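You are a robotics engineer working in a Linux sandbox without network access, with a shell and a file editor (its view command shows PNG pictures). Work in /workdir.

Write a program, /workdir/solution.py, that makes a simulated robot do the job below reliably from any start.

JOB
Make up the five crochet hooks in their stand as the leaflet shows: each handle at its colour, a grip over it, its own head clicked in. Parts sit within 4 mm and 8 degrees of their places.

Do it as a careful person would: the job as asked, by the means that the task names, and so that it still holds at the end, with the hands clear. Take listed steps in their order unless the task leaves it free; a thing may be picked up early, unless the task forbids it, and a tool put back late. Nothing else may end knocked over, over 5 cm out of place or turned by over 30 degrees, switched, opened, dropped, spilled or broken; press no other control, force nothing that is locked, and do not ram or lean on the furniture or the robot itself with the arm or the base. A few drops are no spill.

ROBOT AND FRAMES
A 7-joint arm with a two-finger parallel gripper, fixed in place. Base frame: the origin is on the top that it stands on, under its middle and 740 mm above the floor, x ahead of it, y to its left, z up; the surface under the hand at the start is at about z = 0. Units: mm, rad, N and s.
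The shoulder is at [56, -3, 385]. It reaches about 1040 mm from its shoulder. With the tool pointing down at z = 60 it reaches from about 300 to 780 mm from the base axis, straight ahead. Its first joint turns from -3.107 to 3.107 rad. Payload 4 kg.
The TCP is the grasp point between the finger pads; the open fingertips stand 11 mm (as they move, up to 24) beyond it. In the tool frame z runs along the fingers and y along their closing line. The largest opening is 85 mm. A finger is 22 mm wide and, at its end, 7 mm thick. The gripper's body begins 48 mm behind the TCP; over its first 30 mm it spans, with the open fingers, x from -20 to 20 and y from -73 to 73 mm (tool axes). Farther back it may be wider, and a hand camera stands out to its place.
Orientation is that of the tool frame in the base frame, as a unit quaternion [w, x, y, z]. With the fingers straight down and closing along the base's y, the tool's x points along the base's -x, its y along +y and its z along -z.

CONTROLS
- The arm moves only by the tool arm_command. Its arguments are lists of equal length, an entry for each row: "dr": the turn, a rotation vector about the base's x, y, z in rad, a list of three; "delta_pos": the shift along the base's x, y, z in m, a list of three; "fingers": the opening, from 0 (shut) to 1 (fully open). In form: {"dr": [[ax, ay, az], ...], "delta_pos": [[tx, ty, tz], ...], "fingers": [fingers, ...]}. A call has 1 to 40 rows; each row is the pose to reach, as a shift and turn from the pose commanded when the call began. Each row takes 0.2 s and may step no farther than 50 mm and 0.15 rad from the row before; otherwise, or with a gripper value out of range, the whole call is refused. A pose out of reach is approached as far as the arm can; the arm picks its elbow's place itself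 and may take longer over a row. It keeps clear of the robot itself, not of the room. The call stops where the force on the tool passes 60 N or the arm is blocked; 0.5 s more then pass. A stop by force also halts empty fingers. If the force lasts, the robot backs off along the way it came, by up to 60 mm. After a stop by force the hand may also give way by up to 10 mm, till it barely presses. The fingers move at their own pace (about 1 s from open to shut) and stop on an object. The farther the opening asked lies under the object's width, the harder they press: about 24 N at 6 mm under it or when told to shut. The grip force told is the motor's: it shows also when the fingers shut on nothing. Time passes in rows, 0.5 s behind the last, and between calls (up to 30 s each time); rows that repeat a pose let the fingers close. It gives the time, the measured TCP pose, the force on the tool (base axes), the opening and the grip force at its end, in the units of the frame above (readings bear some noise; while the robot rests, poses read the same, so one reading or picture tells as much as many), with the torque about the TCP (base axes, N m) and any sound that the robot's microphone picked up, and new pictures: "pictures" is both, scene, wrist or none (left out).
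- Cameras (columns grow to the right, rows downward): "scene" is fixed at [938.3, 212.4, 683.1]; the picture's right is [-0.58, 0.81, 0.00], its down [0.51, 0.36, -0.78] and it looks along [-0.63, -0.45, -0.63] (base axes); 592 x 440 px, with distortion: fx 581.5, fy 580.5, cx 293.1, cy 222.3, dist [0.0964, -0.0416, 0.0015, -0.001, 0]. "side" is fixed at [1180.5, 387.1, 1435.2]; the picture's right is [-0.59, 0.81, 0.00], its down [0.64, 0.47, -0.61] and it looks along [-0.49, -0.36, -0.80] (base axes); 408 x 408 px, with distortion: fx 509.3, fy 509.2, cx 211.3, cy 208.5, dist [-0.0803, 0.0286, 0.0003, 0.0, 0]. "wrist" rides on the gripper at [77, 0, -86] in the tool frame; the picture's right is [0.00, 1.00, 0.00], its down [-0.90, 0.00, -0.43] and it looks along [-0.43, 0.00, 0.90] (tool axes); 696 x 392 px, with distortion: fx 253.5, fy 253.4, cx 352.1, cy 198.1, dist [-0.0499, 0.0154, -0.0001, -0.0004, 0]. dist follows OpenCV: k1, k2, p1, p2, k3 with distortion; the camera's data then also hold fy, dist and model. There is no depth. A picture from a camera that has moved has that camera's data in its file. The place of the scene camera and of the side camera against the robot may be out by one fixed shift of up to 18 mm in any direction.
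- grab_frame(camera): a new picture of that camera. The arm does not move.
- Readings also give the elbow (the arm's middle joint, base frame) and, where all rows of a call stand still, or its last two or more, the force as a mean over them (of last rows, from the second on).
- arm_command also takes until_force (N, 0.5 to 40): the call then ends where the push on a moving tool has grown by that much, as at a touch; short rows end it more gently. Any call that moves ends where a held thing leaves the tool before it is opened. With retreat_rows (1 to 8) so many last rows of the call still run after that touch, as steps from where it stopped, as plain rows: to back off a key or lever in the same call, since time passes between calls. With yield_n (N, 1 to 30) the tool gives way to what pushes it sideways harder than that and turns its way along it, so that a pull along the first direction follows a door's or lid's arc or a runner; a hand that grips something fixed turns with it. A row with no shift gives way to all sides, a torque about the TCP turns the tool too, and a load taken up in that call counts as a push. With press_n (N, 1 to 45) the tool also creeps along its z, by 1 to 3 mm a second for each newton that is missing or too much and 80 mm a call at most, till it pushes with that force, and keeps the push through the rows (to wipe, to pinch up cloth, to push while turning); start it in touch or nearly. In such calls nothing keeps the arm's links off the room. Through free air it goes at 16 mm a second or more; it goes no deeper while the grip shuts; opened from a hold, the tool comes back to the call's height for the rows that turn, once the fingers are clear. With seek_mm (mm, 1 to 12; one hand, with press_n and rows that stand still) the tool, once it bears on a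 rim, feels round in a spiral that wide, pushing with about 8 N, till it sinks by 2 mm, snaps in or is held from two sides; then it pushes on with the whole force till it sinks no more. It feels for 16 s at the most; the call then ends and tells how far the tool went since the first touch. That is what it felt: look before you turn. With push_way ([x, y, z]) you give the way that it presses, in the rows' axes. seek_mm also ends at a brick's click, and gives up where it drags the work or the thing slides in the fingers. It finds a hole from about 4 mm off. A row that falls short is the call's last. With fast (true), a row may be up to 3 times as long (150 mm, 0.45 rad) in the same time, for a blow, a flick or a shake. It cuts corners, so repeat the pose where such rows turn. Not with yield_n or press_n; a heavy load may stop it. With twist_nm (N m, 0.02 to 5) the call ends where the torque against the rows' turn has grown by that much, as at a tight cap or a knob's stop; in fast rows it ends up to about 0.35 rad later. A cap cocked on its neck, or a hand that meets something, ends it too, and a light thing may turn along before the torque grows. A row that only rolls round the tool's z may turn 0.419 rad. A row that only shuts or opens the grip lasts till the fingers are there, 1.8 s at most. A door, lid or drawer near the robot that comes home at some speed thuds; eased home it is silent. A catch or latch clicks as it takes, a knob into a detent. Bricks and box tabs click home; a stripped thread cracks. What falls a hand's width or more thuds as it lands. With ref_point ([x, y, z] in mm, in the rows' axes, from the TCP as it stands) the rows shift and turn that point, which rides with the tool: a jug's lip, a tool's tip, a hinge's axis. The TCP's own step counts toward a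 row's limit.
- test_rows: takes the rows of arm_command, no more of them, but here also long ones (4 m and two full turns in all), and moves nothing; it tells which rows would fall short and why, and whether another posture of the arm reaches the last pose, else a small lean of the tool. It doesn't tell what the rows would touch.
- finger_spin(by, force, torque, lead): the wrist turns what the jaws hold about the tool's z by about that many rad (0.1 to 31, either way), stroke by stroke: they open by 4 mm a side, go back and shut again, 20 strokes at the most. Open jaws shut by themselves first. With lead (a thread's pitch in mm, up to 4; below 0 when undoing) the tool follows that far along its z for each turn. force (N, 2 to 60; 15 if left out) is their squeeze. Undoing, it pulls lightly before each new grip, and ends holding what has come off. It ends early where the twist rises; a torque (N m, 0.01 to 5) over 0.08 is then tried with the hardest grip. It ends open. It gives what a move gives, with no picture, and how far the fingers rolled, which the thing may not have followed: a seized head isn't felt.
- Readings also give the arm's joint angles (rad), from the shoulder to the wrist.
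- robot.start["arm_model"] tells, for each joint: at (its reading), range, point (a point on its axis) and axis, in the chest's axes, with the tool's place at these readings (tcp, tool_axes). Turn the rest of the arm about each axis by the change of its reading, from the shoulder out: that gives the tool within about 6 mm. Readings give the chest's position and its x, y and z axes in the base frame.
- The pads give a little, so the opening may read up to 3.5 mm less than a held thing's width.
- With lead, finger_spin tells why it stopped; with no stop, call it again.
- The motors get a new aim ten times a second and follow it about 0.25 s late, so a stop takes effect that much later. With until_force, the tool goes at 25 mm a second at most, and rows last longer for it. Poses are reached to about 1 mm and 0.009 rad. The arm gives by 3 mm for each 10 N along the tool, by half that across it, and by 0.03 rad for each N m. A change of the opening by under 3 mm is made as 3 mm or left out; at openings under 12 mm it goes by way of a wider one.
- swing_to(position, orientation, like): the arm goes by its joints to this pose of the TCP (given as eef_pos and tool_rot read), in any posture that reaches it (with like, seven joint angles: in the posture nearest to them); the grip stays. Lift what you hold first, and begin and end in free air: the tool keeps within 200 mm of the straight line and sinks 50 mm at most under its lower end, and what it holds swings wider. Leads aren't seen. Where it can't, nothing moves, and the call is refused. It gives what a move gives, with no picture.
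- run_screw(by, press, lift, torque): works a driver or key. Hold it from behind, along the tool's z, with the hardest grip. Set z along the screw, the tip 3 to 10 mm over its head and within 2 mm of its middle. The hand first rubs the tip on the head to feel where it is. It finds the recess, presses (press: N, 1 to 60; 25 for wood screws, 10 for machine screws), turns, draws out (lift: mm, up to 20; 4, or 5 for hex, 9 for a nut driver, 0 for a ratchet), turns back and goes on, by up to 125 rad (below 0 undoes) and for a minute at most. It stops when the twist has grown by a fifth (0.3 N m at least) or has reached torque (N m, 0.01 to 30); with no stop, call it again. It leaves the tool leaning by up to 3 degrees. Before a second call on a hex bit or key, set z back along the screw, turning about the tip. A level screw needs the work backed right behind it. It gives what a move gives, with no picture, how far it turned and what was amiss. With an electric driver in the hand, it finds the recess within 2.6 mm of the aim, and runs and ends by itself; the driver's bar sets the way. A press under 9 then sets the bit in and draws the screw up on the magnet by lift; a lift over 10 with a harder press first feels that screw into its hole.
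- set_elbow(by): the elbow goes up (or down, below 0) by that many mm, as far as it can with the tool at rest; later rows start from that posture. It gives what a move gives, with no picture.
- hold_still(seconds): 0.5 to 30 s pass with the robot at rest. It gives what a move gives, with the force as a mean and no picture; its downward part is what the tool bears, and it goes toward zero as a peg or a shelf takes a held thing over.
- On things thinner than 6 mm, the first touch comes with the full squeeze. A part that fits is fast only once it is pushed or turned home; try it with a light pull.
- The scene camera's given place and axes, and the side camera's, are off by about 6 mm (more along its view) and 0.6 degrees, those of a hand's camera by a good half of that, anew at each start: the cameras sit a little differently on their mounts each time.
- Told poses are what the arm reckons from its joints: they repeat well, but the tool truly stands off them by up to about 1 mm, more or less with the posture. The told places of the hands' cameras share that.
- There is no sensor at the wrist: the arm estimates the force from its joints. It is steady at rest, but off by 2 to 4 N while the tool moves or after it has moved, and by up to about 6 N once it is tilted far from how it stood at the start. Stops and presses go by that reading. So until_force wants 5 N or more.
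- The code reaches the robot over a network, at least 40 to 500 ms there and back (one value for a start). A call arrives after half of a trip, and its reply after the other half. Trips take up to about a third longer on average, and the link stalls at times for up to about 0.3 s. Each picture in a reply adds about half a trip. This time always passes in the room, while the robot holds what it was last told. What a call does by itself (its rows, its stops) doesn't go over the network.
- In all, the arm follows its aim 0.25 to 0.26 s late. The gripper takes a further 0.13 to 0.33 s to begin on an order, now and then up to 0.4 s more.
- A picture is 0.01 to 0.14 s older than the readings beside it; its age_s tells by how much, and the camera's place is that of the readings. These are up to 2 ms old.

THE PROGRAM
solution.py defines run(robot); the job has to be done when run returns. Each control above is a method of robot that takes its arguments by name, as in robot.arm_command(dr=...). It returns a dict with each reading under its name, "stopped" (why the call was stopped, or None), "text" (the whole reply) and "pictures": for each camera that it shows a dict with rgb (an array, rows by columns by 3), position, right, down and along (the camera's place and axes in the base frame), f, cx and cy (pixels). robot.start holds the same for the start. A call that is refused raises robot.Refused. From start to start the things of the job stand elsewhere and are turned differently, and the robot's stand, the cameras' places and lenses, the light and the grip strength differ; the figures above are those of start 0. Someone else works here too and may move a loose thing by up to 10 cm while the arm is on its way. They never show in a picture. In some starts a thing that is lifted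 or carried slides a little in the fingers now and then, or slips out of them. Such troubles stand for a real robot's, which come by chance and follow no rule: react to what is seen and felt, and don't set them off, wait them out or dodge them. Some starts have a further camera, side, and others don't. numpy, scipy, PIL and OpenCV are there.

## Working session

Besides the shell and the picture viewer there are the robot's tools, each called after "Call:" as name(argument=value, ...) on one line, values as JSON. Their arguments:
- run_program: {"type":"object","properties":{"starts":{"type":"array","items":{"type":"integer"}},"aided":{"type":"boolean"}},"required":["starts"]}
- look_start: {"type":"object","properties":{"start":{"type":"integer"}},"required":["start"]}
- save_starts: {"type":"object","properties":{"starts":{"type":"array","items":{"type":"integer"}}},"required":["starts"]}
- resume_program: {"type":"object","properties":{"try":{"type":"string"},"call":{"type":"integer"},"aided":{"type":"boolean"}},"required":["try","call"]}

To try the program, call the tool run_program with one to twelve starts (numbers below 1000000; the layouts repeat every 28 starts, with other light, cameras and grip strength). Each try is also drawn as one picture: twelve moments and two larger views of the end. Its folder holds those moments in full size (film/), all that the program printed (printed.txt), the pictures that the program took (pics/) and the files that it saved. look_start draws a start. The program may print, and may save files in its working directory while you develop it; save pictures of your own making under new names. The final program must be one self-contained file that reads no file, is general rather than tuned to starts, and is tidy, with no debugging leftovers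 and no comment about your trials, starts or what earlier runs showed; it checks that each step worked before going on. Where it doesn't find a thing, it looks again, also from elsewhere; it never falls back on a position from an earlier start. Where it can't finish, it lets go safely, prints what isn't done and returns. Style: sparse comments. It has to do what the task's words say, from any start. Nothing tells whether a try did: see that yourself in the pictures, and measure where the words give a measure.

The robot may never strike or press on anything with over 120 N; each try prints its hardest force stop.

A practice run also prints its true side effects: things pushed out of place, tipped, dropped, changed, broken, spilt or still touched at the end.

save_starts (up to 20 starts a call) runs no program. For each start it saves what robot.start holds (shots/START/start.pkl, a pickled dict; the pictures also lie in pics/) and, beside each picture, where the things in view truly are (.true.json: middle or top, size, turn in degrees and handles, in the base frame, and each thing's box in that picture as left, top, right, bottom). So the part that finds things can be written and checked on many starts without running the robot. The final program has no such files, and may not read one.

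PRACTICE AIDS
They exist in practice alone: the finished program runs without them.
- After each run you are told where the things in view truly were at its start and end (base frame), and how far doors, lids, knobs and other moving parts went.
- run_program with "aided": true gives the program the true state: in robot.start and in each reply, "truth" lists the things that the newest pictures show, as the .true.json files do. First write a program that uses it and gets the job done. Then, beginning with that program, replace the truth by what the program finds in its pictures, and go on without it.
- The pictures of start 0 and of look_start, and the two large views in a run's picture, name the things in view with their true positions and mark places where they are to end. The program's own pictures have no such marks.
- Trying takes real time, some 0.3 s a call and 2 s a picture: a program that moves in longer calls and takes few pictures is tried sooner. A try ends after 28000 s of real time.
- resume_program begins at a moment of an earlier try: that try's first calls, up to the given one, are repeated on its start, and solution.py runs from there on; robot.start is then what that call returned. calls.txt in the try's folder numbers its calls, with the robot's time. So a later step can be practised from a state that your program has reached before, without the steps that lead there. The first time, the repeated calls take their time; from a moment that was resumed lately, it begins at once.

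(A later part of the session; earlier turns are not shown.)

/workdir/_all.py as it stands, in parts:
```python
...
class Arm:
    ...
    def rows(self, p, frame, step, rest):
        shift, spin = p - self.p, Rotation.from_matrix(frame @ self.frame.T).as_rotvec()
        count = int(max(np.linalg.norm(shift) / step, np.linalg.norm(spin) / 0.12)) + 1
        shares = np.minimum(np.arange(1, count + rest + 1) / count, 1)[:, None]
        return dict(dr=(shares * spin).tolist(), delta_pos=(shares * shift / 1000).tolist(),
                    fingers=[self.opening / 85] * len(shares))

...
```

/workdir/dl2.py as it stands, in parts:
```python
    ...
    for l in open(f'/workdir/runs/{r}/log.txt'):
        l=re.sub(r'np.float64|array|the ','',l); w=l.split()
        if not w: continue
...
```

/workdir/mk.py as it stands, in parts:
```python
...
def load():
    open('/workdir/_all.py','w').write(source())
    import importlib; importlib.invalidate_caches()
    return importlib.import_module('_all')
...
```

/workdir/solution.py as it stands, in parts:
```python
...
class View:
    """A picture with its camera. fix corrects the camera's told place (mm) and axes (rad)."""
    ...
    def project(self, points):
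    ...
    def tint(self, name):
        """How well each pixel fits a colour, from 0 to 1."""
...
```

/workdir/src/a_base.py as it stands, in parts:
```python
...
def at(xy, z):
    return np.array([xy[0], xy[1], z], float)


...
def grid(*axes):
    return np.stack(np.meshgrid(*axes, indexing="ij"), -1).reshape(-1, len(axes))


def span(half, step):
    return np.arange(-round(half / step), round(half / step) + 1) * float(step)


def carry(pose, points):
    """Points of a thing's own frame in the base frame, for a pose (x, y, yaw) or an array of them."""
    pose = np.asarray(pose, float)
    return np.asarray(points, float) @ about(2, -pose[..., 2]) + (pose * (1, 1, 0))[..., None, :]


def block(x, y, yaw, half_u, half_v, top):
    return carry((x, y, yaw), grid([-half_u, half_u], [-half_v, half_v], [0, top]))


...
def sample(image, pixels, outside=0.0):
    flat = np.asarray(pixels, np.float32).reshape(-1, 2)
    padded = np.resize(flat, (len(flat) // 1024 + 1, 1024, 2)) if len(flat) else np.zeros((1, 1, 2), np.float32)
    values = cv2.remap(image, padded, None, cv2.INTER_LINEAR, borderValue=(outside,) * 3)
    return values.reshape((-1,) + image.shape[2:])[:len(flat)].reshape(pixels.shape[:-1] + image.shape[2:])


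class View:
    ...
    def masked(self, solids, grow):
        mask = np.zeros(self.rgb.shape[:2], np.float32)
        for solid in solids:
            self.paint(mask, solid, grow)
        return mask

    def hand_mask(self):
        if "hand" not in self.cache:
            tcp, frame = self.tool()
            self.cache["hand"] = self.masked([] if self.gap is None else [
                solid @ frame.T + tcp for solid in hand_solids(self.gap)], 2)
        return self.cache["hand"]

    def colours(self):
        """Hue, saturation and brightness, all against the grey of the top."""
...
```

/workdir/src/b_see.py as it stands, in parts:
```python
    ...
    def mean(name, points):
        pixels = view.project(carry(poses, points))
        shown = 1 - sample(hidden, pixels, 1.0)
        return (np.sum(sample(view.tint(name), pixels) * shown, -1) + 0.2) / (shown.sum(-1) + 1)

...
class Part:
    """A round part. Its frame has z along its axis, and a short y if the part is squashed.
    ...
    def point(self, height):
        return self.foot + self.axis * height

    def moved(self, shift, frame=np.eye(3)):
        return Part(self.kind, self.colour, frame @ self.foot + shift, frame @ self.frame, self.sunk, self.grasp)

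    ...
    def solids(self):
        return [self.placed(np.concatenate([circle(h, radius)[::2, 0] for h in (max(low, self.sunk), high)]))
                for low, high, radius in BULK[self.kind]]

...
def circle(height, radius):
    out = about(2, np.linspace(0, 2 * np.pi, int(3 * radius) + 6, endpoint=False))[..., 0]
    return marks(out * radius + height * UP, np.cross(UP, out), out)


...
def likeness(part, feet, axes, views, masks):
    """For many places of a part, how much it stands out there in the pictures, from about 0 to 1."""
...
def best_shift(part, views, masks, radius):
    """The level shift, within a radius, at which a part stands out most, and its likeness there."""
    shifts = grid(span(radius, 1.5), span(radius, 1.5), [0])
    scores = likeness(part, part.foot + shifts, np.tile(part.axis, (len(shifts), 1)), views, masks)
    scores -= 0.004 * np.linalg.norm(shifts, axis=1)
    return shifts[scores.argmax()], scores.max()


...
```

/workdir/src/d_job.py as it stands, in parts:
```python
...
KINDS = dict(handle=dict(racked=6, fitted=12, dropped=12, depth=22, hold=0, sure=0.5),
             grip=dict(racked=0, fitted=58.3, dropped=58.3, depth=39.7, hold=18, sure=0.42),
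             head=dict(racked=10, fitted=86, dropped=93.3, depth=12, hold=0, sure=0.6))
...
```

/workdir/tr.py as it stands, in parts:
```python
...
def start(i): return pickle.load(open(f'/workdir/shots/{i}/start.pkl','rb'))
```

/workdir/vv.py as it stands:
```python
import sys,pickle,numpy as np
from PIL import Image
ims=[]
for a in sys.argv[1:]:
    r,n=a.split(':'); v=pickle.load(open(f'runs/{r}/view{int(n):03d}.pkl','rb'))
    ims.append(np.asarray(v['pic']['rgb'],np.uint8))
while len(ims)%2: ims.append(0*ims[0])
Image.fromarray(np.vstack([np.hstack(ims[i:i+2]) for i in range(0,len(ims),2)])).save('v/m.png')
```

```bash
cd /workdir; grep -n "yellow" runs/029_start88/log.txt | sed -e 's/np.float64//g' | cut -c1-170 | head -16; grep -B3 -n "TROUBLE the yellow" runs/029_start88/log.txt | cut -c1-100; grep -B3 -n "TROUBLE" runs/029_start87/log.txt | cut -c1-120;  grep -n "TROUBLE\|examine\|GRASP the blue head\|HOME head.*blue" runs/029_start83/log.txt | cut -c1-140
```

```text
35:search handle yellow [6] True [(0.29, [537.0, -194.0, 58.0])]
40:search head yellow [10] True [(0.69, [195.0, -208.0, 30.0]), (0.23, [539.0, -194.0, 30.0])]
42:check the yellow handle [ 438.   -378.17   12.  ] 0.13
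43:check the yellow handle [ 387.66 -365.13   12.  ] 0.12
44:check the yellow handle [ 337.32 -352.09   12.  ] 0.08
45:check the yellow handle [ 286.98 -339.05   12.  ] 0.09
46:check the yellow handle [ 236.64 -326.01   12.  ] 0.07
47:search handle yellow (0, 7, 14, 22.0) False []
48:search handle yellow ((34.0),) False []
49:search handle yellow (0, 22.0, (34.0)) True [(0.3, [537.0, -194.0, 52.0])]
60:examine the yellow handle share 0.65 score 0.65 [ 537.06 -193.88   56.87] [ 0. -0.  1.]
203:GRASP the yellow handle  [ 537.06 -193.88   56.87] cost 0.37 tilt 6 opening 27
206:close_in the yellow handle score 0.33 share 0.21 [-3.36 -0.81 -0.01] [-0.35 -0.3 ]
207:TROUBLE the yellow handle is no longer where it was
231:search handle yellow [6] True []
236:search head yellow [10] True [(0.63, [196.0, -208.0, 30.0])]
204-   . 283.6 move [ 539.  -193.6  207.2]  -> [539.3, -193.8, 207.3]  F [-1.1, -1.1, 0.1] gap 26.8 
205-VIEW 32
206-close_in the yellow handle score 0.33 share 0.21 [-3.36 -0.81 -0.01] [-0.35 -0.3 ]
207:TROUBLE the yellow handle is no longer where it was
295-VIEW 46
296-close_in a grip score 0.69 share 0.31 [ 0.43 -4.09  0.01] [ 0.01 -0.  ]
297-FITTED grip 4 [ 0.43 -4.09  0.01]
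298:TROUBLE a grip does not show in its place
579:GRASP the blue head  [ 189.77 -174.44   29.55] cost 2.45 tilt -24 opening 32
620:TROUBLE the blue head has not clicked in
658:examine the blue head share 0.59 score 0.59 [ 393.66 -213.9     7.8 ] [-1.   -0.06  0.  ]
676:GRASP the blue head  [ 402.89 -294.37  112.85] cost 0.11 tilt -0 opening 32
687:TROUBLE the blue head is not in the hand
726:examine the blue head share 0.57 score 0.57 [ 393.58 -214.09    7.8 ] [-1.   -0.01  0.  ]
744:GRASP the blue head  [ 402.92 -294.24  112.85] cost 1.13 tilt -0 opening 32
751:TROUBLE the blue head is no longer where it was
789:examine the blue head share 0.58 score 0.58 [ 393.78 -216.31    7.8 ] [-1.   -0.01  0.  ]
807:GRASP the blue head  [ 402.85 -294.47  112.85] cost 2.18 tilt -0 opening 32
814:TROUBLE the blue head is no longer where it was
854:examine the blue head share 0.60 score 0.60 [ 394.12 -226.27    7.8 ] [-1.   -0.01 -0.  ]
857:GRASP the blue head 3 [ 394.12 -226.27    7.8 ] cost 4.13 tilt -6 opening 10
896:examine the blue head share 0.77 score 0.77 [ 581.25 -184.57    7.8 ] [ 0.48  0.88 -0.  ]
899:GRASP the blue head  [ 581.25 -184.57    7.8 ] cost 4.17 tilt 54 opening 32
```

```bash
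cd /workdir && sed -n 580,620p runs/029_start83/log.txt | sed -e 's/ q \[.*//' | cut -c1-210 | tail -32; awk 'NR<620 && /^VIEW/{v=$2} END{print v}' runs/029_start83/log.txt; python3 vv.py 029_start88:32 029_start88:2 029_start87:46 029_start83:$(awk 'NR<620 && /^VIEW/{v=$2} END{print v}' runs/029_start83/log.txt)
```

```text
closed 16.0 22.6
   . 670.6 move [ 191.8 -178.3   75.1]  -> [191.6, -178.3, 75.3]  F [0.5, -1.2, 0.6] gap 16.0 
   . 672.0 move [ 191.8 -178.3  170.1]  -> [192.0, -178.3, 170.4]  F [1.0, -0.9, 0.0] gap 16.0 
   . 673.4 move [ 191.8 -178.3  215.1]  -> [192.1, -178.0, 215.8]  F [-1.8, -2.0, 0.5] gap 16.0 
   . 676.3 swing [ 404.7 -301.7  215.1] [-0.84  0.81 -0.    1.35 -0.19  1.36 -0.39] -> [404.9, -301.7, 215.0]  F [1.1, -1.9, 1.8] gap 16.0 
   . 677.2 move [ 404.7 -301.7  182.1]  -> [404.7, -302.2, 182.7]  F [-1.0, -1.9, 0.5] gap 16.0 
   . 678.5 move [ 404.7 -301.7  182.1]  -> [404.5, -301.8, 182.5]  F [-1.2, -2.2, 0.6] gap 16.0 
VIEW 87
stand labels 0.95 share 0.83 sight 0.40 [-0.19  0.86  0.01]
   . 680.7 move [ 404.7 -301.7  162.1] {'until_force': 12} -> [404.7, -301.7, 162.2]  F [0.0, -3.0, 1.0] gap 16.0 
VIEW 88
slide -2.0 3.30 against 1.07
stand labels 0.95 share 0.86 sight 0.40 [-0.07 -0.16  0.  ]
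close_in a grip score 0.87 share 0.48 [-0.54  0.51  0.03] [-0.01 -0.01]
top share 0.70 [0.03 0.07 0.67]
handle top at [-0.51  0.58 12.  ]
   . 682.0 move [ 404.  -300.4  162.1]  -> [403.9, -300.0, 162.1]  F [0.1, -3.3, 1.5] gap 16.0 
   . 683.6 move [ 404.  -300.4  145.1] {'until_force': 10} -> [404.0, -300.2, 144.9]  F [-1.2, -2.8, 2.4] gap 16.0 
   . 685.7 move [ 404.  -300.4  136.1] {'until_force': 12} -> [404.7, -300.5, 138.2]  F [-1.6, -2.4, 6.8] gap 16.0 
ENTER head lag 2.1
   . 688.4 move [ 404.  -300.4  121.1] {'until_force': 30} -> [406.3, -299.7, 129.4]  F [-1.7, 0.3, 16.5] gap 16.0 
HOME head short 1.3 
   . 690.1 move [ 404.  -300.4  117.1] {'until_force': 30} -> [404.4, -296.5, 124.8]  F [-5.1, 6.0, 16.8] gap 15.5 
HOME head short -3.3 
   . 691.8 move [ 404.  -300.4  113.1] {'until_force': 30} -> [404.3, -296.2, 124.1]  F [-7.5, 8.0, 24.0] gap 15.5 
HOME head short -4.0 
   . 693.5 move [ 404.  -300.4  109.1] {'until_force': 30} -> [404.3, -296.1, 123.9]  F [-9.1, 9.3, 32.6] gap 15.5 
HOME head short -4.2 
   . 694.5 move [ 404.  -300.4  124.4]  -> [403.8, -297.9, 124.6]  F [-3.4, 2.3, 3.1] gap 15.5 
   . 696.6 move [ 404.  -300.4  124.4]  -> [403.5, -297.4, 124.8]  F [-2.9, -0.9, 0.2] gap 27.5 {'heard': 'thud'}
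   . 698.0 move [ 404.  -300.4  144.4]  -> [404.1, -300.4, 144.2]  F [0.1, -0.3, 0.2] gap 27.5 
TROUBLE the blue head has not clicked in
88
```

View /workdir/v/m.png

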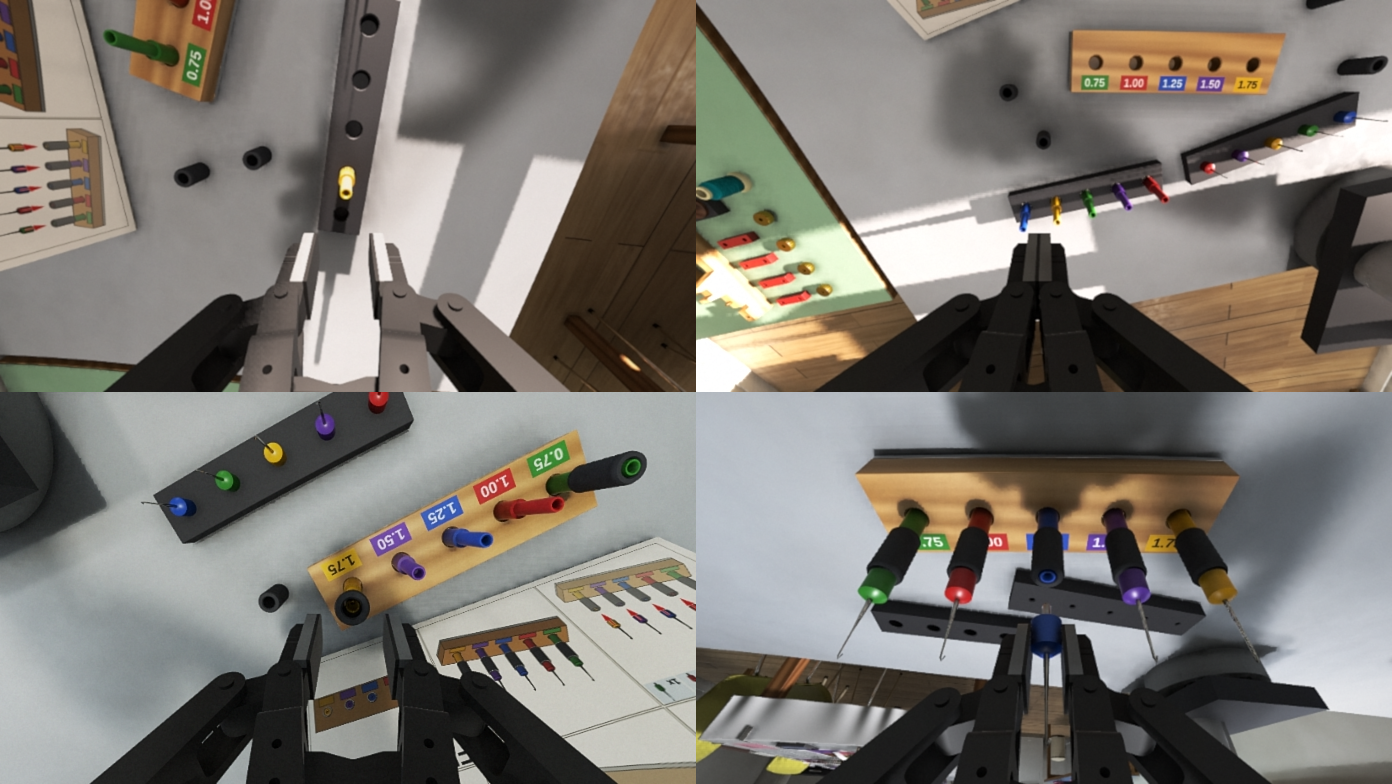

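```bash
cd /workdir && ls shots | sort -n | tr '\n' ' '; ls shots/$(ls shots | head -1) shots/$(ls shots | head -1)/pics; cat hd.py | head -20; python3 - <<'EOF'
import pickle,numpy as np,cv2
from PIL import Image
import solution as S
ims=[]
for n in list(range(1,12))+[32]+list(range(33,45)):
    v=pickle.load(open(f'runs/029_start88/view{n:03d}.pkl','rb')); V=S.View(v['pic'],v['fix'],v['gap'])
    x,y=np.round(V.project(np.array([537,-195,58.]))).astype(int)
    if 0<x<696 and 0<y<392:
        im=cv2.copyMakeBorder(V.rgb,30,30,30,30,cv2.BORDER_CONSTANT)[y:y+60,x:x+60]; t=cv2.copyMakeBorder(V.tint('yellow'),30,30,30,30,cv2.BORDER_CONSTANT)[y:y+60,x:x+60]
        ims.append(cv2.resize(np.vstack([im,np.dstack([t*255]*3)]),None,fx=2.5,fy=2.5,interpolation=cv2.INTER_NEAREST))
        if n==32: print(V.rgb[y-8:y+9:8,x-7:x+8:2].astype(int).tolist())
ims=ims[:18]
while len(ims)%9: ims.append(0*ims[0])
Image.fromarray(np.uint8(np.vstack([np.hstack(ims[i:i+9]) for i in range(0,len(ims),9)]))).save('v/m.png')
EOF
```

```text
0 1 2 3 4 5 6 7 8 9 10 11 12 13 14 15 16 17 18 19 20 21 22 23 24 25 26 27 shots/0:
pics
start.pkl

shots/0/pics:
000_scene.json
000_scene.png
000_scene.true.json
000_side.json
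000_side.png
000_side.true.json
000_wrist.json
000_wrist.png
000_wrist.true.json
"""held views dataset"""
import pickle,glob,re,numpy as np,cv2,mk
A=mk.load()
def held_views(runs):
    out=[]
    for r in runs:
        for f in sorted(glob.glob(f'/workdir/runs/{r}/view*.pkl')):
            d=pickle.load(open(f,'rb'))
            if d['held']: out.append((r,int(f[-7:-4]),d['held'][0],d['held'][1],float(np.degrees(np.arctan2(d['held'][3][0,2],-d['held'][3][2,2]))),float(d['pic']['position'][2])))
    return out
def get(r,n):
    d=pickle.load(open(f'/workdir/runs/{r}/view{n:03d}.pkl','rb'))
    v=A.View(d['pic'],d['fix'],d['gap'])
    return v,(A.Part(*d['held']) if d['held'] else None),d
def crop(v,part,half=60,scale=3,dots=None,gamma=0.6):
    cx,cy=np.round(v.project(part.middle)).astype(int); x0,y0=cx-half*2//3,cy-half
    im=cv2.copyMakeBorder(255*(v.rgb/255)**gamma,200,200,200,200,cv2.BORDER_CONSTANT)[y0+200:y0+200+2*half,x0+200:x0+200+half*4//3]
    im=np.clip(cv2.resize(im,None,fx=scale,fy=scale,interpolation=cv2.INTER_CUBIC),0,255).astype(np.uint8)
    for pts,col in dots or []:
        for p in pts:
[[[145, 122, 46], [242, 215, 94], [226, 194, 86], [225, 197, 104], [228, 202, 114], [225, 198, 97], [241, 218, 114], [234, 213, 124]], [[187, 154, 61], [241, 219, 121], [247, 238, 194], [245, 238, 214], [245, 239, 216], [246, 239, 210], [248, 225, 162], [202, 159, 74]], [[117, 97, 34], [228, 201, 88], [143, 108, 20], [76, 40, 0], [100, 62, 0], [191, 159, 73], [228, 212, 144], [78, 64, 44]]]
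```

View /workdir/v/m.png

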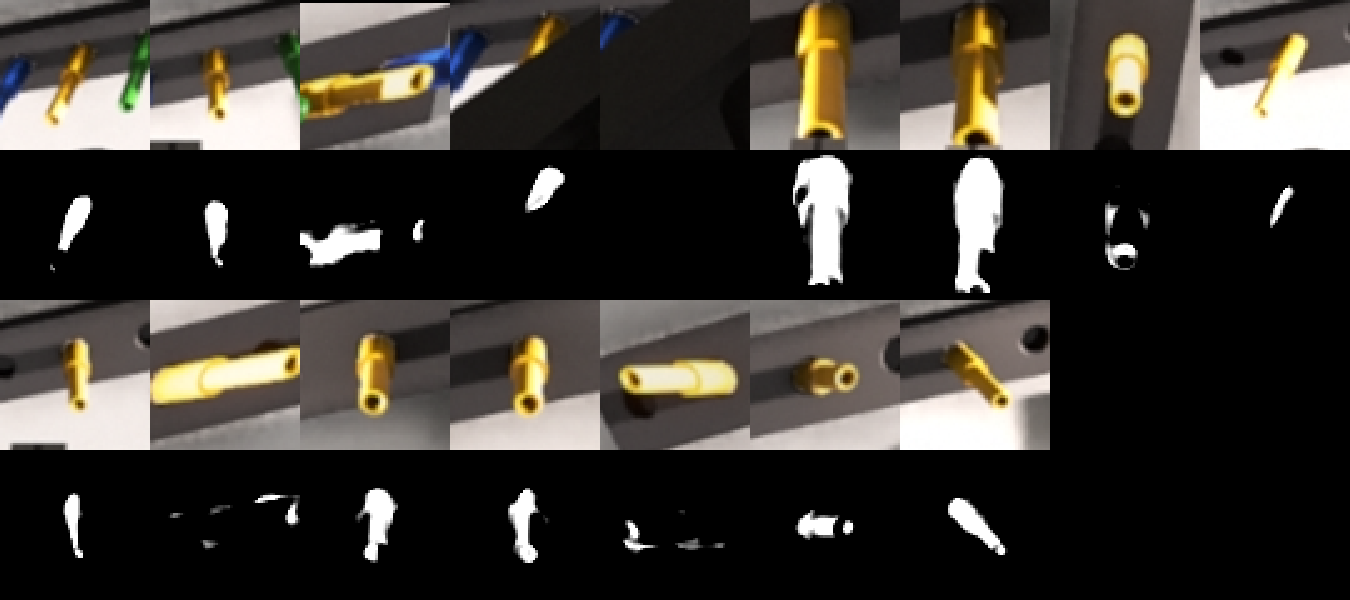

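Call:
save_starts(starts=[1000,1001,1002,1003,1004,1005,1006,1007,1008,1009,1010,1011,1012,1013,1014,1015,1016,1017,1018,1019])

```text
shots/1000: start.pkl, pics/000_scene.true.json, pics/000_wrist.true.json, pics/000_side.true.json
shots/1001: start.pkl, pics/000_scene.true.json, pics/000_wrist.true.json, pics/000_side.true.json
shots/1002: start.pkl, pics/000_scene.true.json, pics/000_wrist.true.json, pics/000_side.true.json
shots/1003: start.pkl, pics/000_scene.true.json, pics/000_wrist.true.json, pics/000_side.true.json
shots/1004: start.pkl, pics/000_scene.true.json, pics/000_wrist.true.json, pics/000_side.true.json
shots/1005: start.pkl, pics/000_scene.true.json, pics/000_wrist.true.json, pics/000_side.true.json
shots/1006: start.pkl, pics/000_scene.true.json, pics/000_wrist.true.json, pics/000_side.true.json
shots/1007: start.pkl, pics/000_scene.true.json, pics/000_wrist.true.json, pics/000_side.true.json
shots/1008: start.pkl, pics/000_scene.true.json, pics/000_wrist.true.json, pics/000_side.true.json
shots/1009: start.pkl, pics/000_scene.true.json, pics/000_wrist.true.json, pics/000_side.true.json
shots/1010: start.pkl, pics/000_scene.true.json, pics/000_wrist.true.json, pics/000_side.true.json
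shots/1011: start.pkl, pics/000_scene.true.json, pics/000_wrist.true.json, pics/000_side.true.json
shots/1012: start.pkl, pics/000_scene.true.json, pics/000_wrist.true.json, pics/000_side.true.json
shots/1013: start.pkl, pics/000_scene.true.json, pics/000_wrist.true.json, pics/000_side.true.json
shots/1014: start.pkl, pics/000_scene.true.json, pics/000_wrist.true.json, pics/000_side.true.json
shots/1015: start.pkl, pics/000_scene.true.json, pics/000_wrist.true.json, pics/000_side.true.json
shots/1016: start.pkl, pics/000_scene.true.json, pics/000_wrist.true.json, pics/000_side.true.json
shots/1017: start.pkl, pics/000_scene.true.json, pics/000_wrist.true.json, pics/000_side.true.json
shots/1018: start.pkl, pics/000_scene.true.json, pics/000_wrist.true.json, pics/000_side.true.json
shots/1019: start.pkl, pics/000_scene.true.json, pics/000_wrist.true.json, pics/000_side.true.json
```

```bash
cd /workdir && cat > sun.py <<'EOF'
"""how sunlit are things, from the start pictures"""
import pickle,glob,json,sys,numpy as np,cv2,mk
from PIL import Image
A=mk.load(); rows=[]
lo,hi=int(sys.argv[1]),int(sys.argv[2])
for d in sorted(glob.glob('shots/*'),key=lambda s:int(s[6:])):
    n=int(d[6:])
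    if not lo<=n<=hi: continue
    st=pickle.load(open(d+'/start.pkl','rb')); T=json.load(open(d+'/pics/000_scene.true.json'))
    T=T if isinstance(T,list) else T.get('things')
    V=A.View(st['pictures']['scene']); c=np.array([t['centre'] for t in T if t['name']=='hook stand'][0],float)
    g=A.grid(A.span(330,3),A.span(330,3),[0])+A.at(c,0)
    im=A.sample(V.rgb,V.project(g)).reshape(221,221,3)
    grey=im[(im.min(2)>60)&(im.min(2)>0.8*im.max(2))].mean(1)
    lit=[]
    for t in T:
        if 'leaflet' in t['name']: continue
        ring=A.circle(0,45)[:,0]+A.at(t['centre'],0); v=A.sample(V.rgb,V.project(ring)); v=v[v.min(1)>0.8*v.max(1)].mean(1)
        if len(v) and np.mean(v>1.4*np.percentile(grey,40))>0.3: lit.append(t['name'].replace(' hook ','-').replace('rubber ',''))
    if lit:
        print(n,len(lit),'stand' if 'hook stand' in lit else '','grips %d'%lit.count('grip'),[l for l in lit if 'yellow' in l])
        t=cv2.resize(V.rgb,None,fx=0.45,fy=0.45,interpolation=cv2.INTER_AREA); t=cv2.resize(t,(266,198)); t=np.uint8(t); cv2.putText(t,str(n),(3,14),0,0.5,(255,0,0),2); rows.append(t)
while len(rows)%5: rows.append(0*rows[0])
Image.fromarray(np.vstack([np.hstack(rows[i:i+5]) for i in range(0,len(rows),5)])).save('v/m.png')
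EOF
python3 sun.py 0 1019
```

```text
1016 4  grips 0 []
```

View /workdir/v/m.png

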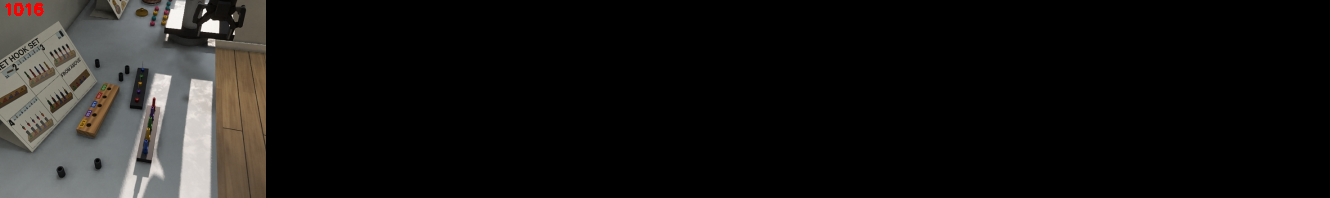

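Call:
save_starts(starts=[1020,1021,1022,1023,1024,1025,1026,1027,1028,1029,1030,1031,1032,1033,1034,1035,1036,1037,1038,1039])

```text
shots/1020: start.pkl, pics/000_scene.true.json, pics/000_wrist.true.json, pics/000_side.true.json
shots/1021: start.pkl, pics/000_scene.true.json, pics/000_wrist.true.json, pics/000_side.true.json
shots/1022: start.pkl, pics/000_scene.true.json, pics/000_wrist.true.json, pics/000_side.true.json
shots/1023: start.pkl, pics/000_scene.true.json, pics/000_wrist.true.json, pics/000_side.true.json
shots/1024: start.pkl, pics/000_scene.true.json, pics/000_wrist.true.json, pics/000_side.true.json
shots/1025: start.pkl, pics/000_scene.true.json, pics/000_wrist.true.json, pics/000_side.true.json
shots/1026: start.pkl, pics/000_scene.true.json, pics/000_wrist.true.json, pics/000_side.true.json
shots/1027: start.pkl, pics/000_scene.true.json, pics/000_wrist.true.json, pics/000_side.true.json
shots/1028: start.pkl, pics/000_scene.true.json, pics/000_wrist.true.json, pics/000_side.true.json
shots/1029: start.pkl, pics/000_scene.true.json, pics/000_wrist.true.json, pics/000_side.true.json
shots/1030: start.pkl, pics/000_scene.true.json, pics/000_wrist.true.json, pics/000_side.true.json
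shots/1031: start.pkl, pics/000_scene.true.json, pics/000_wrist.true.json, pics/000_side.true.json
shots/1032: start.pkl, pics/000_scene.true.json, pics/000_wrist.true.json, pics/000_side.true.json
shots/1033: start.pkl, pics/000_scene.true.json, pics/000_wrist.true.json, pics/000_side.true.json
shots/1034: start.pkl, pics/000_scene.true.json, pics/000_wrist.true.json, pics/000_side.true.json
shots/1035: start.pkl, pics/000_scene.true.json, pics/000_wrist.true.json, pics/000_side.true.json
shots/1036: start.pkl, pics/000_scene.true.json, pics/000_wrist.true.json, pics/000_side.true.json
shots/1037: start.pkl, pics/000_scene.true.json, pics/000_wrist.true.json, pics/000_side.true.json
shots/1038: start.pkl, pics/000_scene.true.json, pics/000_wrist.true.json, pics/000_side.true.json
shots/1039: start.pkl, pics/000_scene.true.json, pics/000_wrist.true.json, pics/000_side.true.json
```

Call:
save_starts(starts=[1040,1041,1042,1043,1044,1045,1046,1047,1048,1049,1050,1051,1052,1053,1054,1055,1056,1057,1058,1059])

```text
shots/1040: start.pkl, pics/000_scene.true.json, pics/000_wrist.true.json, pics/000_side.true.json
shots/1041: start.pkl, pics/000_scene.true.json, pics/000_wrist.true.json, pics/000_side.true.json
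shots/1042: start.pkl, pics/000_scene.true.json, pics/000_wrist.true.json, pics/000_side.true.json
shots/1043: start.pkl, pics/000_scene.true.json, pics/000_wrist.true.json, pics/000_side.true.json
shots/1044: start.pkl, pics/000_scene.true.json, pics/000_wrist.true.json, pics/000_side.true.json
shots/1045: start.pkl, pics/000_scene.true.json, pics/000_wrist.true.json, pics/000_side.true.json
shots/1046: start.pkl, pics/000_scene.true.json, pics/000_wrist.true.json, pics/000_side.true.json
shots/1047: start.pkl, pics/000_scene.true.json, pics/000_wrist.true.json, pics/000_side.true.json
shots/1048: start.pkl, pics/000_scene.true.json, pics/000_wrist.true.json, pics/000_side.true.json
shots/1049: start.pkl, pics/000_scene.true.json, pics/000_wrist.true.json, pics/000_side.true.json
shots/1050: start.pkl, pics/000_scene.true.json, pics/000_wrist.true.json, pics/000_side.true.json
shots/1051: start.pkl, pics/000_scene.true.json, pics/000_wrist.true.json, pics/000_side.true.json
shots/1052: start.pkl, pics/000_scene.true.json, pics/000_wrist.true.json, pics/000_side.true.json
shots/1053: start.pkl, pics/000_scene.true.json, pics/000_wrist.true.json, pics/000_side.true.json
shots/1054: start.pkl, pics/000_scene.true.json, pics/000_wrist.true.json, pics/000_side.true.json
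shots/1055: start.pkl, pics/000_scene.true.json, pics/000_wrist.true.json, pics/000_side.true.json
shots/1056: start.pkl, pics/000_scene.true.json, pics/000_wrist.true.json, pics/000_side.true.json
shots/1057: start.pkl, pics/000_scene.true.json, pics/000_wrist.true.json, pics/000_side.true.json
shots/1058: start.pkl, pics/000_scene.true.json, pics/000_wrist.true.json, pics/000_side.true.json
shots/1059: start.pkl, pics/000_scene.true.json, pics/000_wrist.true.json, pics/000_side.true.json
```

Call:
save_starts(starts=[1060,1061,1062,1063,1064,1065,1066,1067,1068,1069,1070,1071,1072,1073,1074,1075,1076,1077,1078,1079])

```text
shots/1060: start.pkl, pics/000_scene.true.json, pics/000_wrist.true.json, pics/000_side.true.json
shots/1061: start.pkl, pics/000_scene.true.json, pics/000_wrist.true.json, pics/000_side.true.json
shots/1062: start.pkl, pics/000_scene.true.json, pics/000_wrist.true.json, pics/000_side.true.json
shots/1063: start.pkl, pics/000_scene.true.json, pics/000_wrist.true.json, pics/000_side.true.json
shots/1064: start.pkl, pics/000_scene.true.json, pics/000_wrist.true.json, pics/000_side.true.json
shots/1065: start.pkl, pics/000_scene.true.json, pics/000_wrist.true.json, pics/000_side.true.json
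shots/1066: start.pkl, pics/000_scene.true.json, pics/000_wrist.true.json, pics/000_side.true.json
shots/1067: start.pkl, pics/000_scene.true.json, pics/000_wrist.true.json, pics/000_side.true.json
shots/1068: start.pkl, pics/000_scene.true.json, pics/000_wrist.true.json, pics/000_side.true.json
shots/1069: start.pkl, pics/000_scene.true.json, pics/000_wrist.true.json, pics/000_side.true.json
shots/1070: start.pkl, pics/000_scene.true.json, pics/000_wrist.true.json, pics/000_side.true.json
shots/1071: start.pkl, pics/000_scene.true.json, pics/000_wrist.true.json, pics/000_side.true.json
shots/1072: start.pkl, pics/000_scene.true.json, pics/000_wrist.true.json, pics/000_side.true.json
shots/1073: start.pkl, pics/000_scene.true.json, pics/000_wrist.true.json, pics/000_side.true.json
shots/1074: start.pkl, pics/000_scene.true.json, pics/000_wrist.true.json, pics/000_side.true.json
shots/1075: start.pkl, pics/000_scene.true.json, pics/000_wrist.true.json, pics/000_side.true.json
shots/1076: start.pkl, pics/000_scene.true.json, pics/000_wrist.true.json, pics/000_side.true.json
shots/1077: start.pkl, pics/000_scene.true.json, pics/000_wrist.true.json, pics/000_side.true.json
shots/1078: start.pkl, pics/000_scene.true.json, pics/000_wrist.true.json, pics/000_side.true.json
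shots/1079: start.pkl, pics/000_scene.true.json, pics/000_wrist.true.json, pics/000_side.true.json
```

Call:
save_starts(starts=[1080,1081,1082,1083,1084,1085,1086,1087,1088,1089,1090,1091,1092,1093,1094,1095,1096,1097,1098,1099])

```text
shots/1080: start.pkl, pics/000_scene.true.json, pics/000_wrist.true.json, pics/000_side.true.json
shots/1081: start.pkl, pics/000_scene.true.json, pics/000_wrist.true.json, pics/000_side.true.json
shots/1082: start.pkl, pics/000_scene.true.json, pics/000_wrist.true.json, pics/000_side.true.json
shots/1083: start.pkl, pics/000_scene.true.json, pics/000_wrist.true.json, pics/000_side.true.json
shots/1084: start.pkl, pics/000_scene.true.json, pics/000_wrist.true.json, pics/000_side.true.json
shots/1085: start.pkl, pics/000_scene.true.json, pics/000_wrist.true.json, pics/000_side.true.json
shots/1086: start.pkl, pics/000_scene.true.json, pics/000_wrist.true.json, pics/000_side.true.json
shots/1087: start.pkl, pics/000_scene.true.json, pics/000_wrist.true.json, pics/000_side.true.json
shots/1088: start.pkl, pics/000_scene.true.json, pics/000_wrist.true.json, pics/000_side.true.json
shots/1089: start.pkl, pics/000_scene.true.json, pics/000_wrist.true.json, pics/000_side.true.json
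shots/1090: start.pkl, pics/000_scene.true.json, pics/000_wrist.true.json, pics/000_side.true.json
shots/1091: start.pkl, pics/000_scene.true.json, pics/000_wrist.true.json, pics/000_side.true.json
shots/1092: start.pkl, pics/000_scene.true.json, pics/000_wrist.true.json, pics/000_side.true.json
shots/1093: start.pkl, pics/000_scene.true.json, pics/000_wrist.true.json, pics/000_side.true.json
shots/1094: start.pkl, pics/000_scene.true.json, pics/000_wrist.true.json, pics/000_side.true.json
shots/1095: start.pkl, pics/000_scene.true.json, pics/000_wrist.true.json, pics/000_side.true.json
shots/1096: start.pkl, pics/000_scene.true.json, pics/000_wrist.true.json, pics/000_side.true.json
shots/1097: start.pkl, pics/000_scene.true.json, pics/000_wrist.true.json, pics/000_side.true.json
shots/1098: start.pkl, pics/000_scene.true.json, pics/000_wrist.true.json, pics/000_side.true.json
shots/1099: start.pkl, pics/000_scene.true.json, pics/000_wrist.true.json, pics/000_side.true.json
```

Call:
save_starts(starts=[1100,1101,1102,1103,1104,1105,1106,1107,1108,1109,1110,1111,1112,1113,1114,1115,1116,1117,1118,1119])

```text
shots/1100: start.pkl, pics/000_scene.true.json, pics/000_wrist.true.json, pics/000_side.true.json
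shots/1101: start.pkl, pics/000_scene.true.json, pics/000_wrist.true.json, pics/000_side.true.json
shots/1102: start.pkl, pics/000_scene.true.json, pics/000_wrist.true.json, pics/000_side.true.json
shots/1103: start.pkl, pics/000_scene.true.json, pics/000_wrist.true.json, pics/000_side.true.json
shots/1104: start.pkl, pics/000_scene.true.json, pics/000_wrist.true.json, pics/000_side.true.json
shots/1105: start.pkl, pics/000_scene.true.json, pics/000_wrist.true.json, pics/000_side.true.json
shots/1106: start.pkl, pics/000_scene.true.json, pics/000_wrist.true.json, pics/000_side.true.json
shots/1107: start.pkl, pics/000_scene.true.json, pics/000_wrist.true.json, pics/000_side.true.json
shots/1108: start.pkl, pics/000_scene.true.json, pics/000_wrist.true.json, pics/000_side.true.json
shots/1109: start.pkl, pics/000_scene.true.json, pics/000_wrist.true.json, pics/000_side.true.json
shots/1110: start.pkl, pics/000_scene.true.json, pics/000_wrist.true.json, pics/000_side.true.json
shots/1111: start.pkl, pics/000_scene.true.json, pics/000_wrist.true.json, pics/000_side.true.json
shots/1112: start.pkl, pics/000_scene.true.json, pics/000_wrist.true.json, pics/000_side.true.json
shots/1113: start.pkl, pics/000_scene.true.json, pics/000_wrist.true.json, pics/000_side.true.json
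shots/1114: start.pkl, pics/000_scene.true.json, pics/000_wrist.true.json, pics/000_side.true.json
shots/1115: start.pkl, pics/000_scene.true.json, pics/000_wrist.true.json, pics/000_side.true.json
shots/1116: start.pkl, pics/000_scene.true.json, pics/000_wrist.true.json, pics/000_side.true.json
shots/1117: start.pkl, pics/000_scene.true.json, pics/000_wrist.true.json, pics/000_side.true.json
shots/1118: start.pkl, pics/000_scene.true.json, pics/000_wrist.true.json, pics/000_side.true.json
shots/1119: start.pkl, pics/000_scene.true.json, pics/000_wrist.true.json, pics/000_side.true.json
```

```bash
cd /workdir && python3 sun.py 1020 1119
```

```text
1091 1  grips 1 []
```

View /workdir/v/m.png

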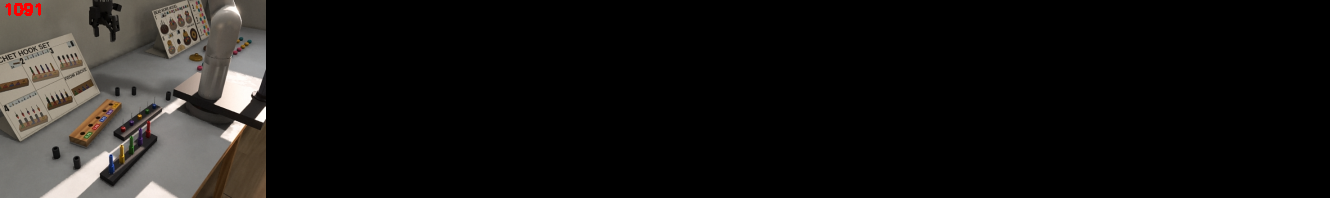

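```bash
cd /workdir && cat > tb.py <<'EOF'
"""tint benchmark on the start pictures"""
import pickle,glob,json,sys,numpy as np,cv2,mk,collections
from PIL import Image
A=mk.load(); A.log=lambda *a:None; rows=[]
for d in sorted(glob.glob('shots/*'),key=lambda s:int(s[6:])):
    st=pickle.load(open(d+'/start.pkl','rb')); T=json.load(open(d+'/pics/000_wrist.true.json'))
    T=T if isinstance(T,list) else T.get('things')
    V=A.View(st['pictures']['wrist'],gap=85); m=V.hand_mask()
    for t in T:
        w=t['name'].split()
        if w[-1] not in A.KINDS: continue
        p=A.Part(w[-1],'black' if w[-1]=='grip' else w[0],A.at(t['centre'],A.KINDS[w[-1]]['racked']))
        px=V.project(np.array([p.point(h) for h in p.shown]))
        if A.sample(cv2.dilate(m,np.ones((15,15))),px,1.0).max()>0 or px.min()<12 or (px>(684,380)).any() or np.linalg.norm(p.middle-V.place)>520: continue
        sh=A.best_shift(p,[V],[m],9)[0]; p=p.moved(sh); s=A.likeness(p,p.foot[None],p.axis[None],[V],[m])[0]
        x,y=np.round(V.project(p.middle)).astype(int)
        im=cv2.copyMakeBorder(np.dstack([V.rgb,255*V.tint(p.colour)]),24,24,24,24,cv2.BORDER_CONSTANT)[y:y+48,x:x+48]
        rows.append((s,d[6:],p.kind,p.colour,np.vstack([im[...,:3],im[...,[3,3,3]]])))
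S=collections.defaultdict(list)
for r in rows: S[r[2],r[3]].append(r[0])
for k in sorted(S): print(k,len(S[k]),np.percentile(S[k],[0,2,10,50]).round(2))
ims=[]
for s,n,kind,c,im in sorted(rows,key=lambda r:r[0])[:28]:
    im=np.uint8(cv2.resize(im,None,fx=2,fy=2,interpolation=cv2.INTER_NEAREST)); cv2.putText(im,'%s %.2f'%(n,s),(2,186),0,0.42,(255,80,80),1); ims.append(im)
Image.fromarray(np.vstack([np.hstack(ims[i:i+14]) for i in range(0,len(ims),14)])).save('v/m.png')
EOF
python3 tb.py
```

```text
('grip', 'black') 263 [0.53 0.73 0.81 0.87]
('handle', 'blue') 62 [0.73 0.76 0.89 0.93]
('handle', 'green') 98 [0.23 0.44 0.81 0.93]
('handle', 'purple') 98 [0.41 0.6  0.88 0.93]
('handle', 'red') 97 [0.76 0.84 0.91 0.93]
('handle', 'yellow') 85 [0.57 0.6  0.75 0.9 ]
('head', 'blue') 61 [0.   0.68 0.9  0.93]
('head', 'green') 64 [0.9  0.9  0.91 0.93]
('head', 'purple') 73 [0.9  0.9  0.91 0.93]
('head', 'red') 88 [0.9  0.9  0.91 0.93]
('head', 'yellow') 73 [0.78 0.82 0.91 0.93]
```

View /workdir/v/m.png

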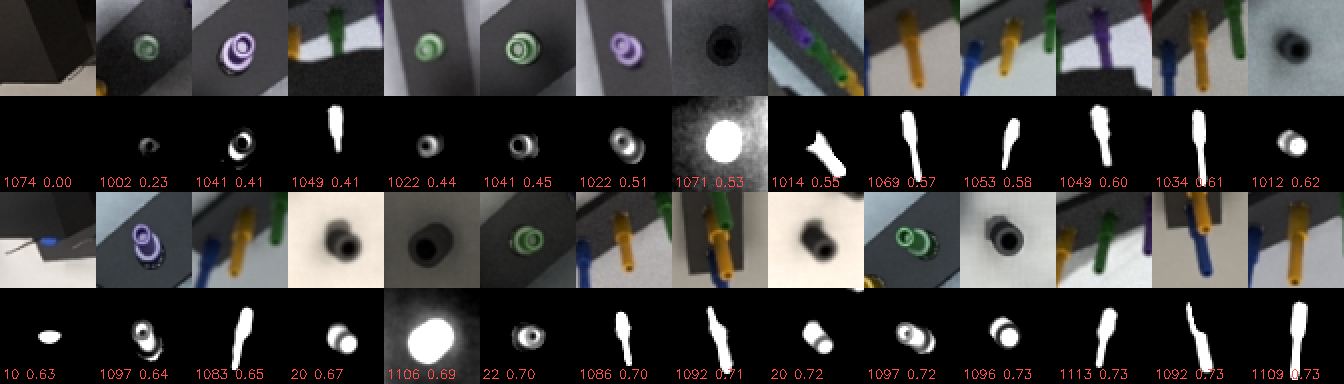

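```bash
cd /workdir && cat > t20.py <<'EOF'
import pickle,glob,numpy as np,cv2,mk
from PIL import Image
A=mk.load()
def feats(V,m):
    h,s,b=V.colours(); hi=cv2.GaussianBlur(V.rgb,(0,0),0.6).max(2); return np.c_[h[m],s[m],hi[m]]
Y=[];W=[];O=[]
for f in sorted(glob.glob('runs/029_start88/view*.pkl'))[:60]:
    v=pickle.load(open(f,'rb')); V=A.View(v['pic'],v['fix'],v['gap'])
    p=A.Part('handle','yellow',(537,-194.5,6),sunk=18)
    if np.linalg.norm(p.middle-V.place)>350: continue
    m=cv2.erode(V.masked(p.solids(),0),np.ones((3,3)))*(1-V.hand_mask())>0; Y.append(feats(V,m))
for r in sorted(glob.glob('runs/02[2389]_*')):
    for f in sorted(glob.glob(r+'/view*.pkl'))[:30:4]:
        v=pickle.load(open(f,'rb')); V=A.View(v['pic'],v['fix'],v['gap'])
        m=V.masked([A.carry(v['stand'],A.grid([-130,130],[12,33],[34]))],0)*(1-V.hand_mask())>0
        if not v['fitted'] and not v['held']: W.append(feats(V,m)[::5])
        O.append(feats(V,(V.masked([A.block(*v['stand'],*A.STAND)],3)+V.hand_mask())==0)[::40])
ims=[]
for lo,hi in ((170,200),(200,220),(220,235),(235,246),(246,256)):
    ch=[]
    for D in (W,Y,O):
        D=np.concatenate(D); D=D[(D[:,2]>=lo)&(D[:,2]<hi)]
        H=np.histogram2d(D[:,1],D[:,0],bins=(50,50),range=((0,1),(20,70)))[0]; ch.append(255*np.log1p(H)/np.log1p(H.max()+1))
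    im=cv2.resize(np.uint8(np.dstack(ch)),None,fx=5,fy=5,interpolation=cv2.INTER_NEAREST); im[::50]=90; im[:,::50]=90
    cv2.putText(im,str(lo),(3,240),0,0.5,(255,255,255),1); ims.append(im)
Image.fromarray(np.hstack(ims)).save('v/m.png')
EOF
python3 t20.py
```

```text
(no output)
```

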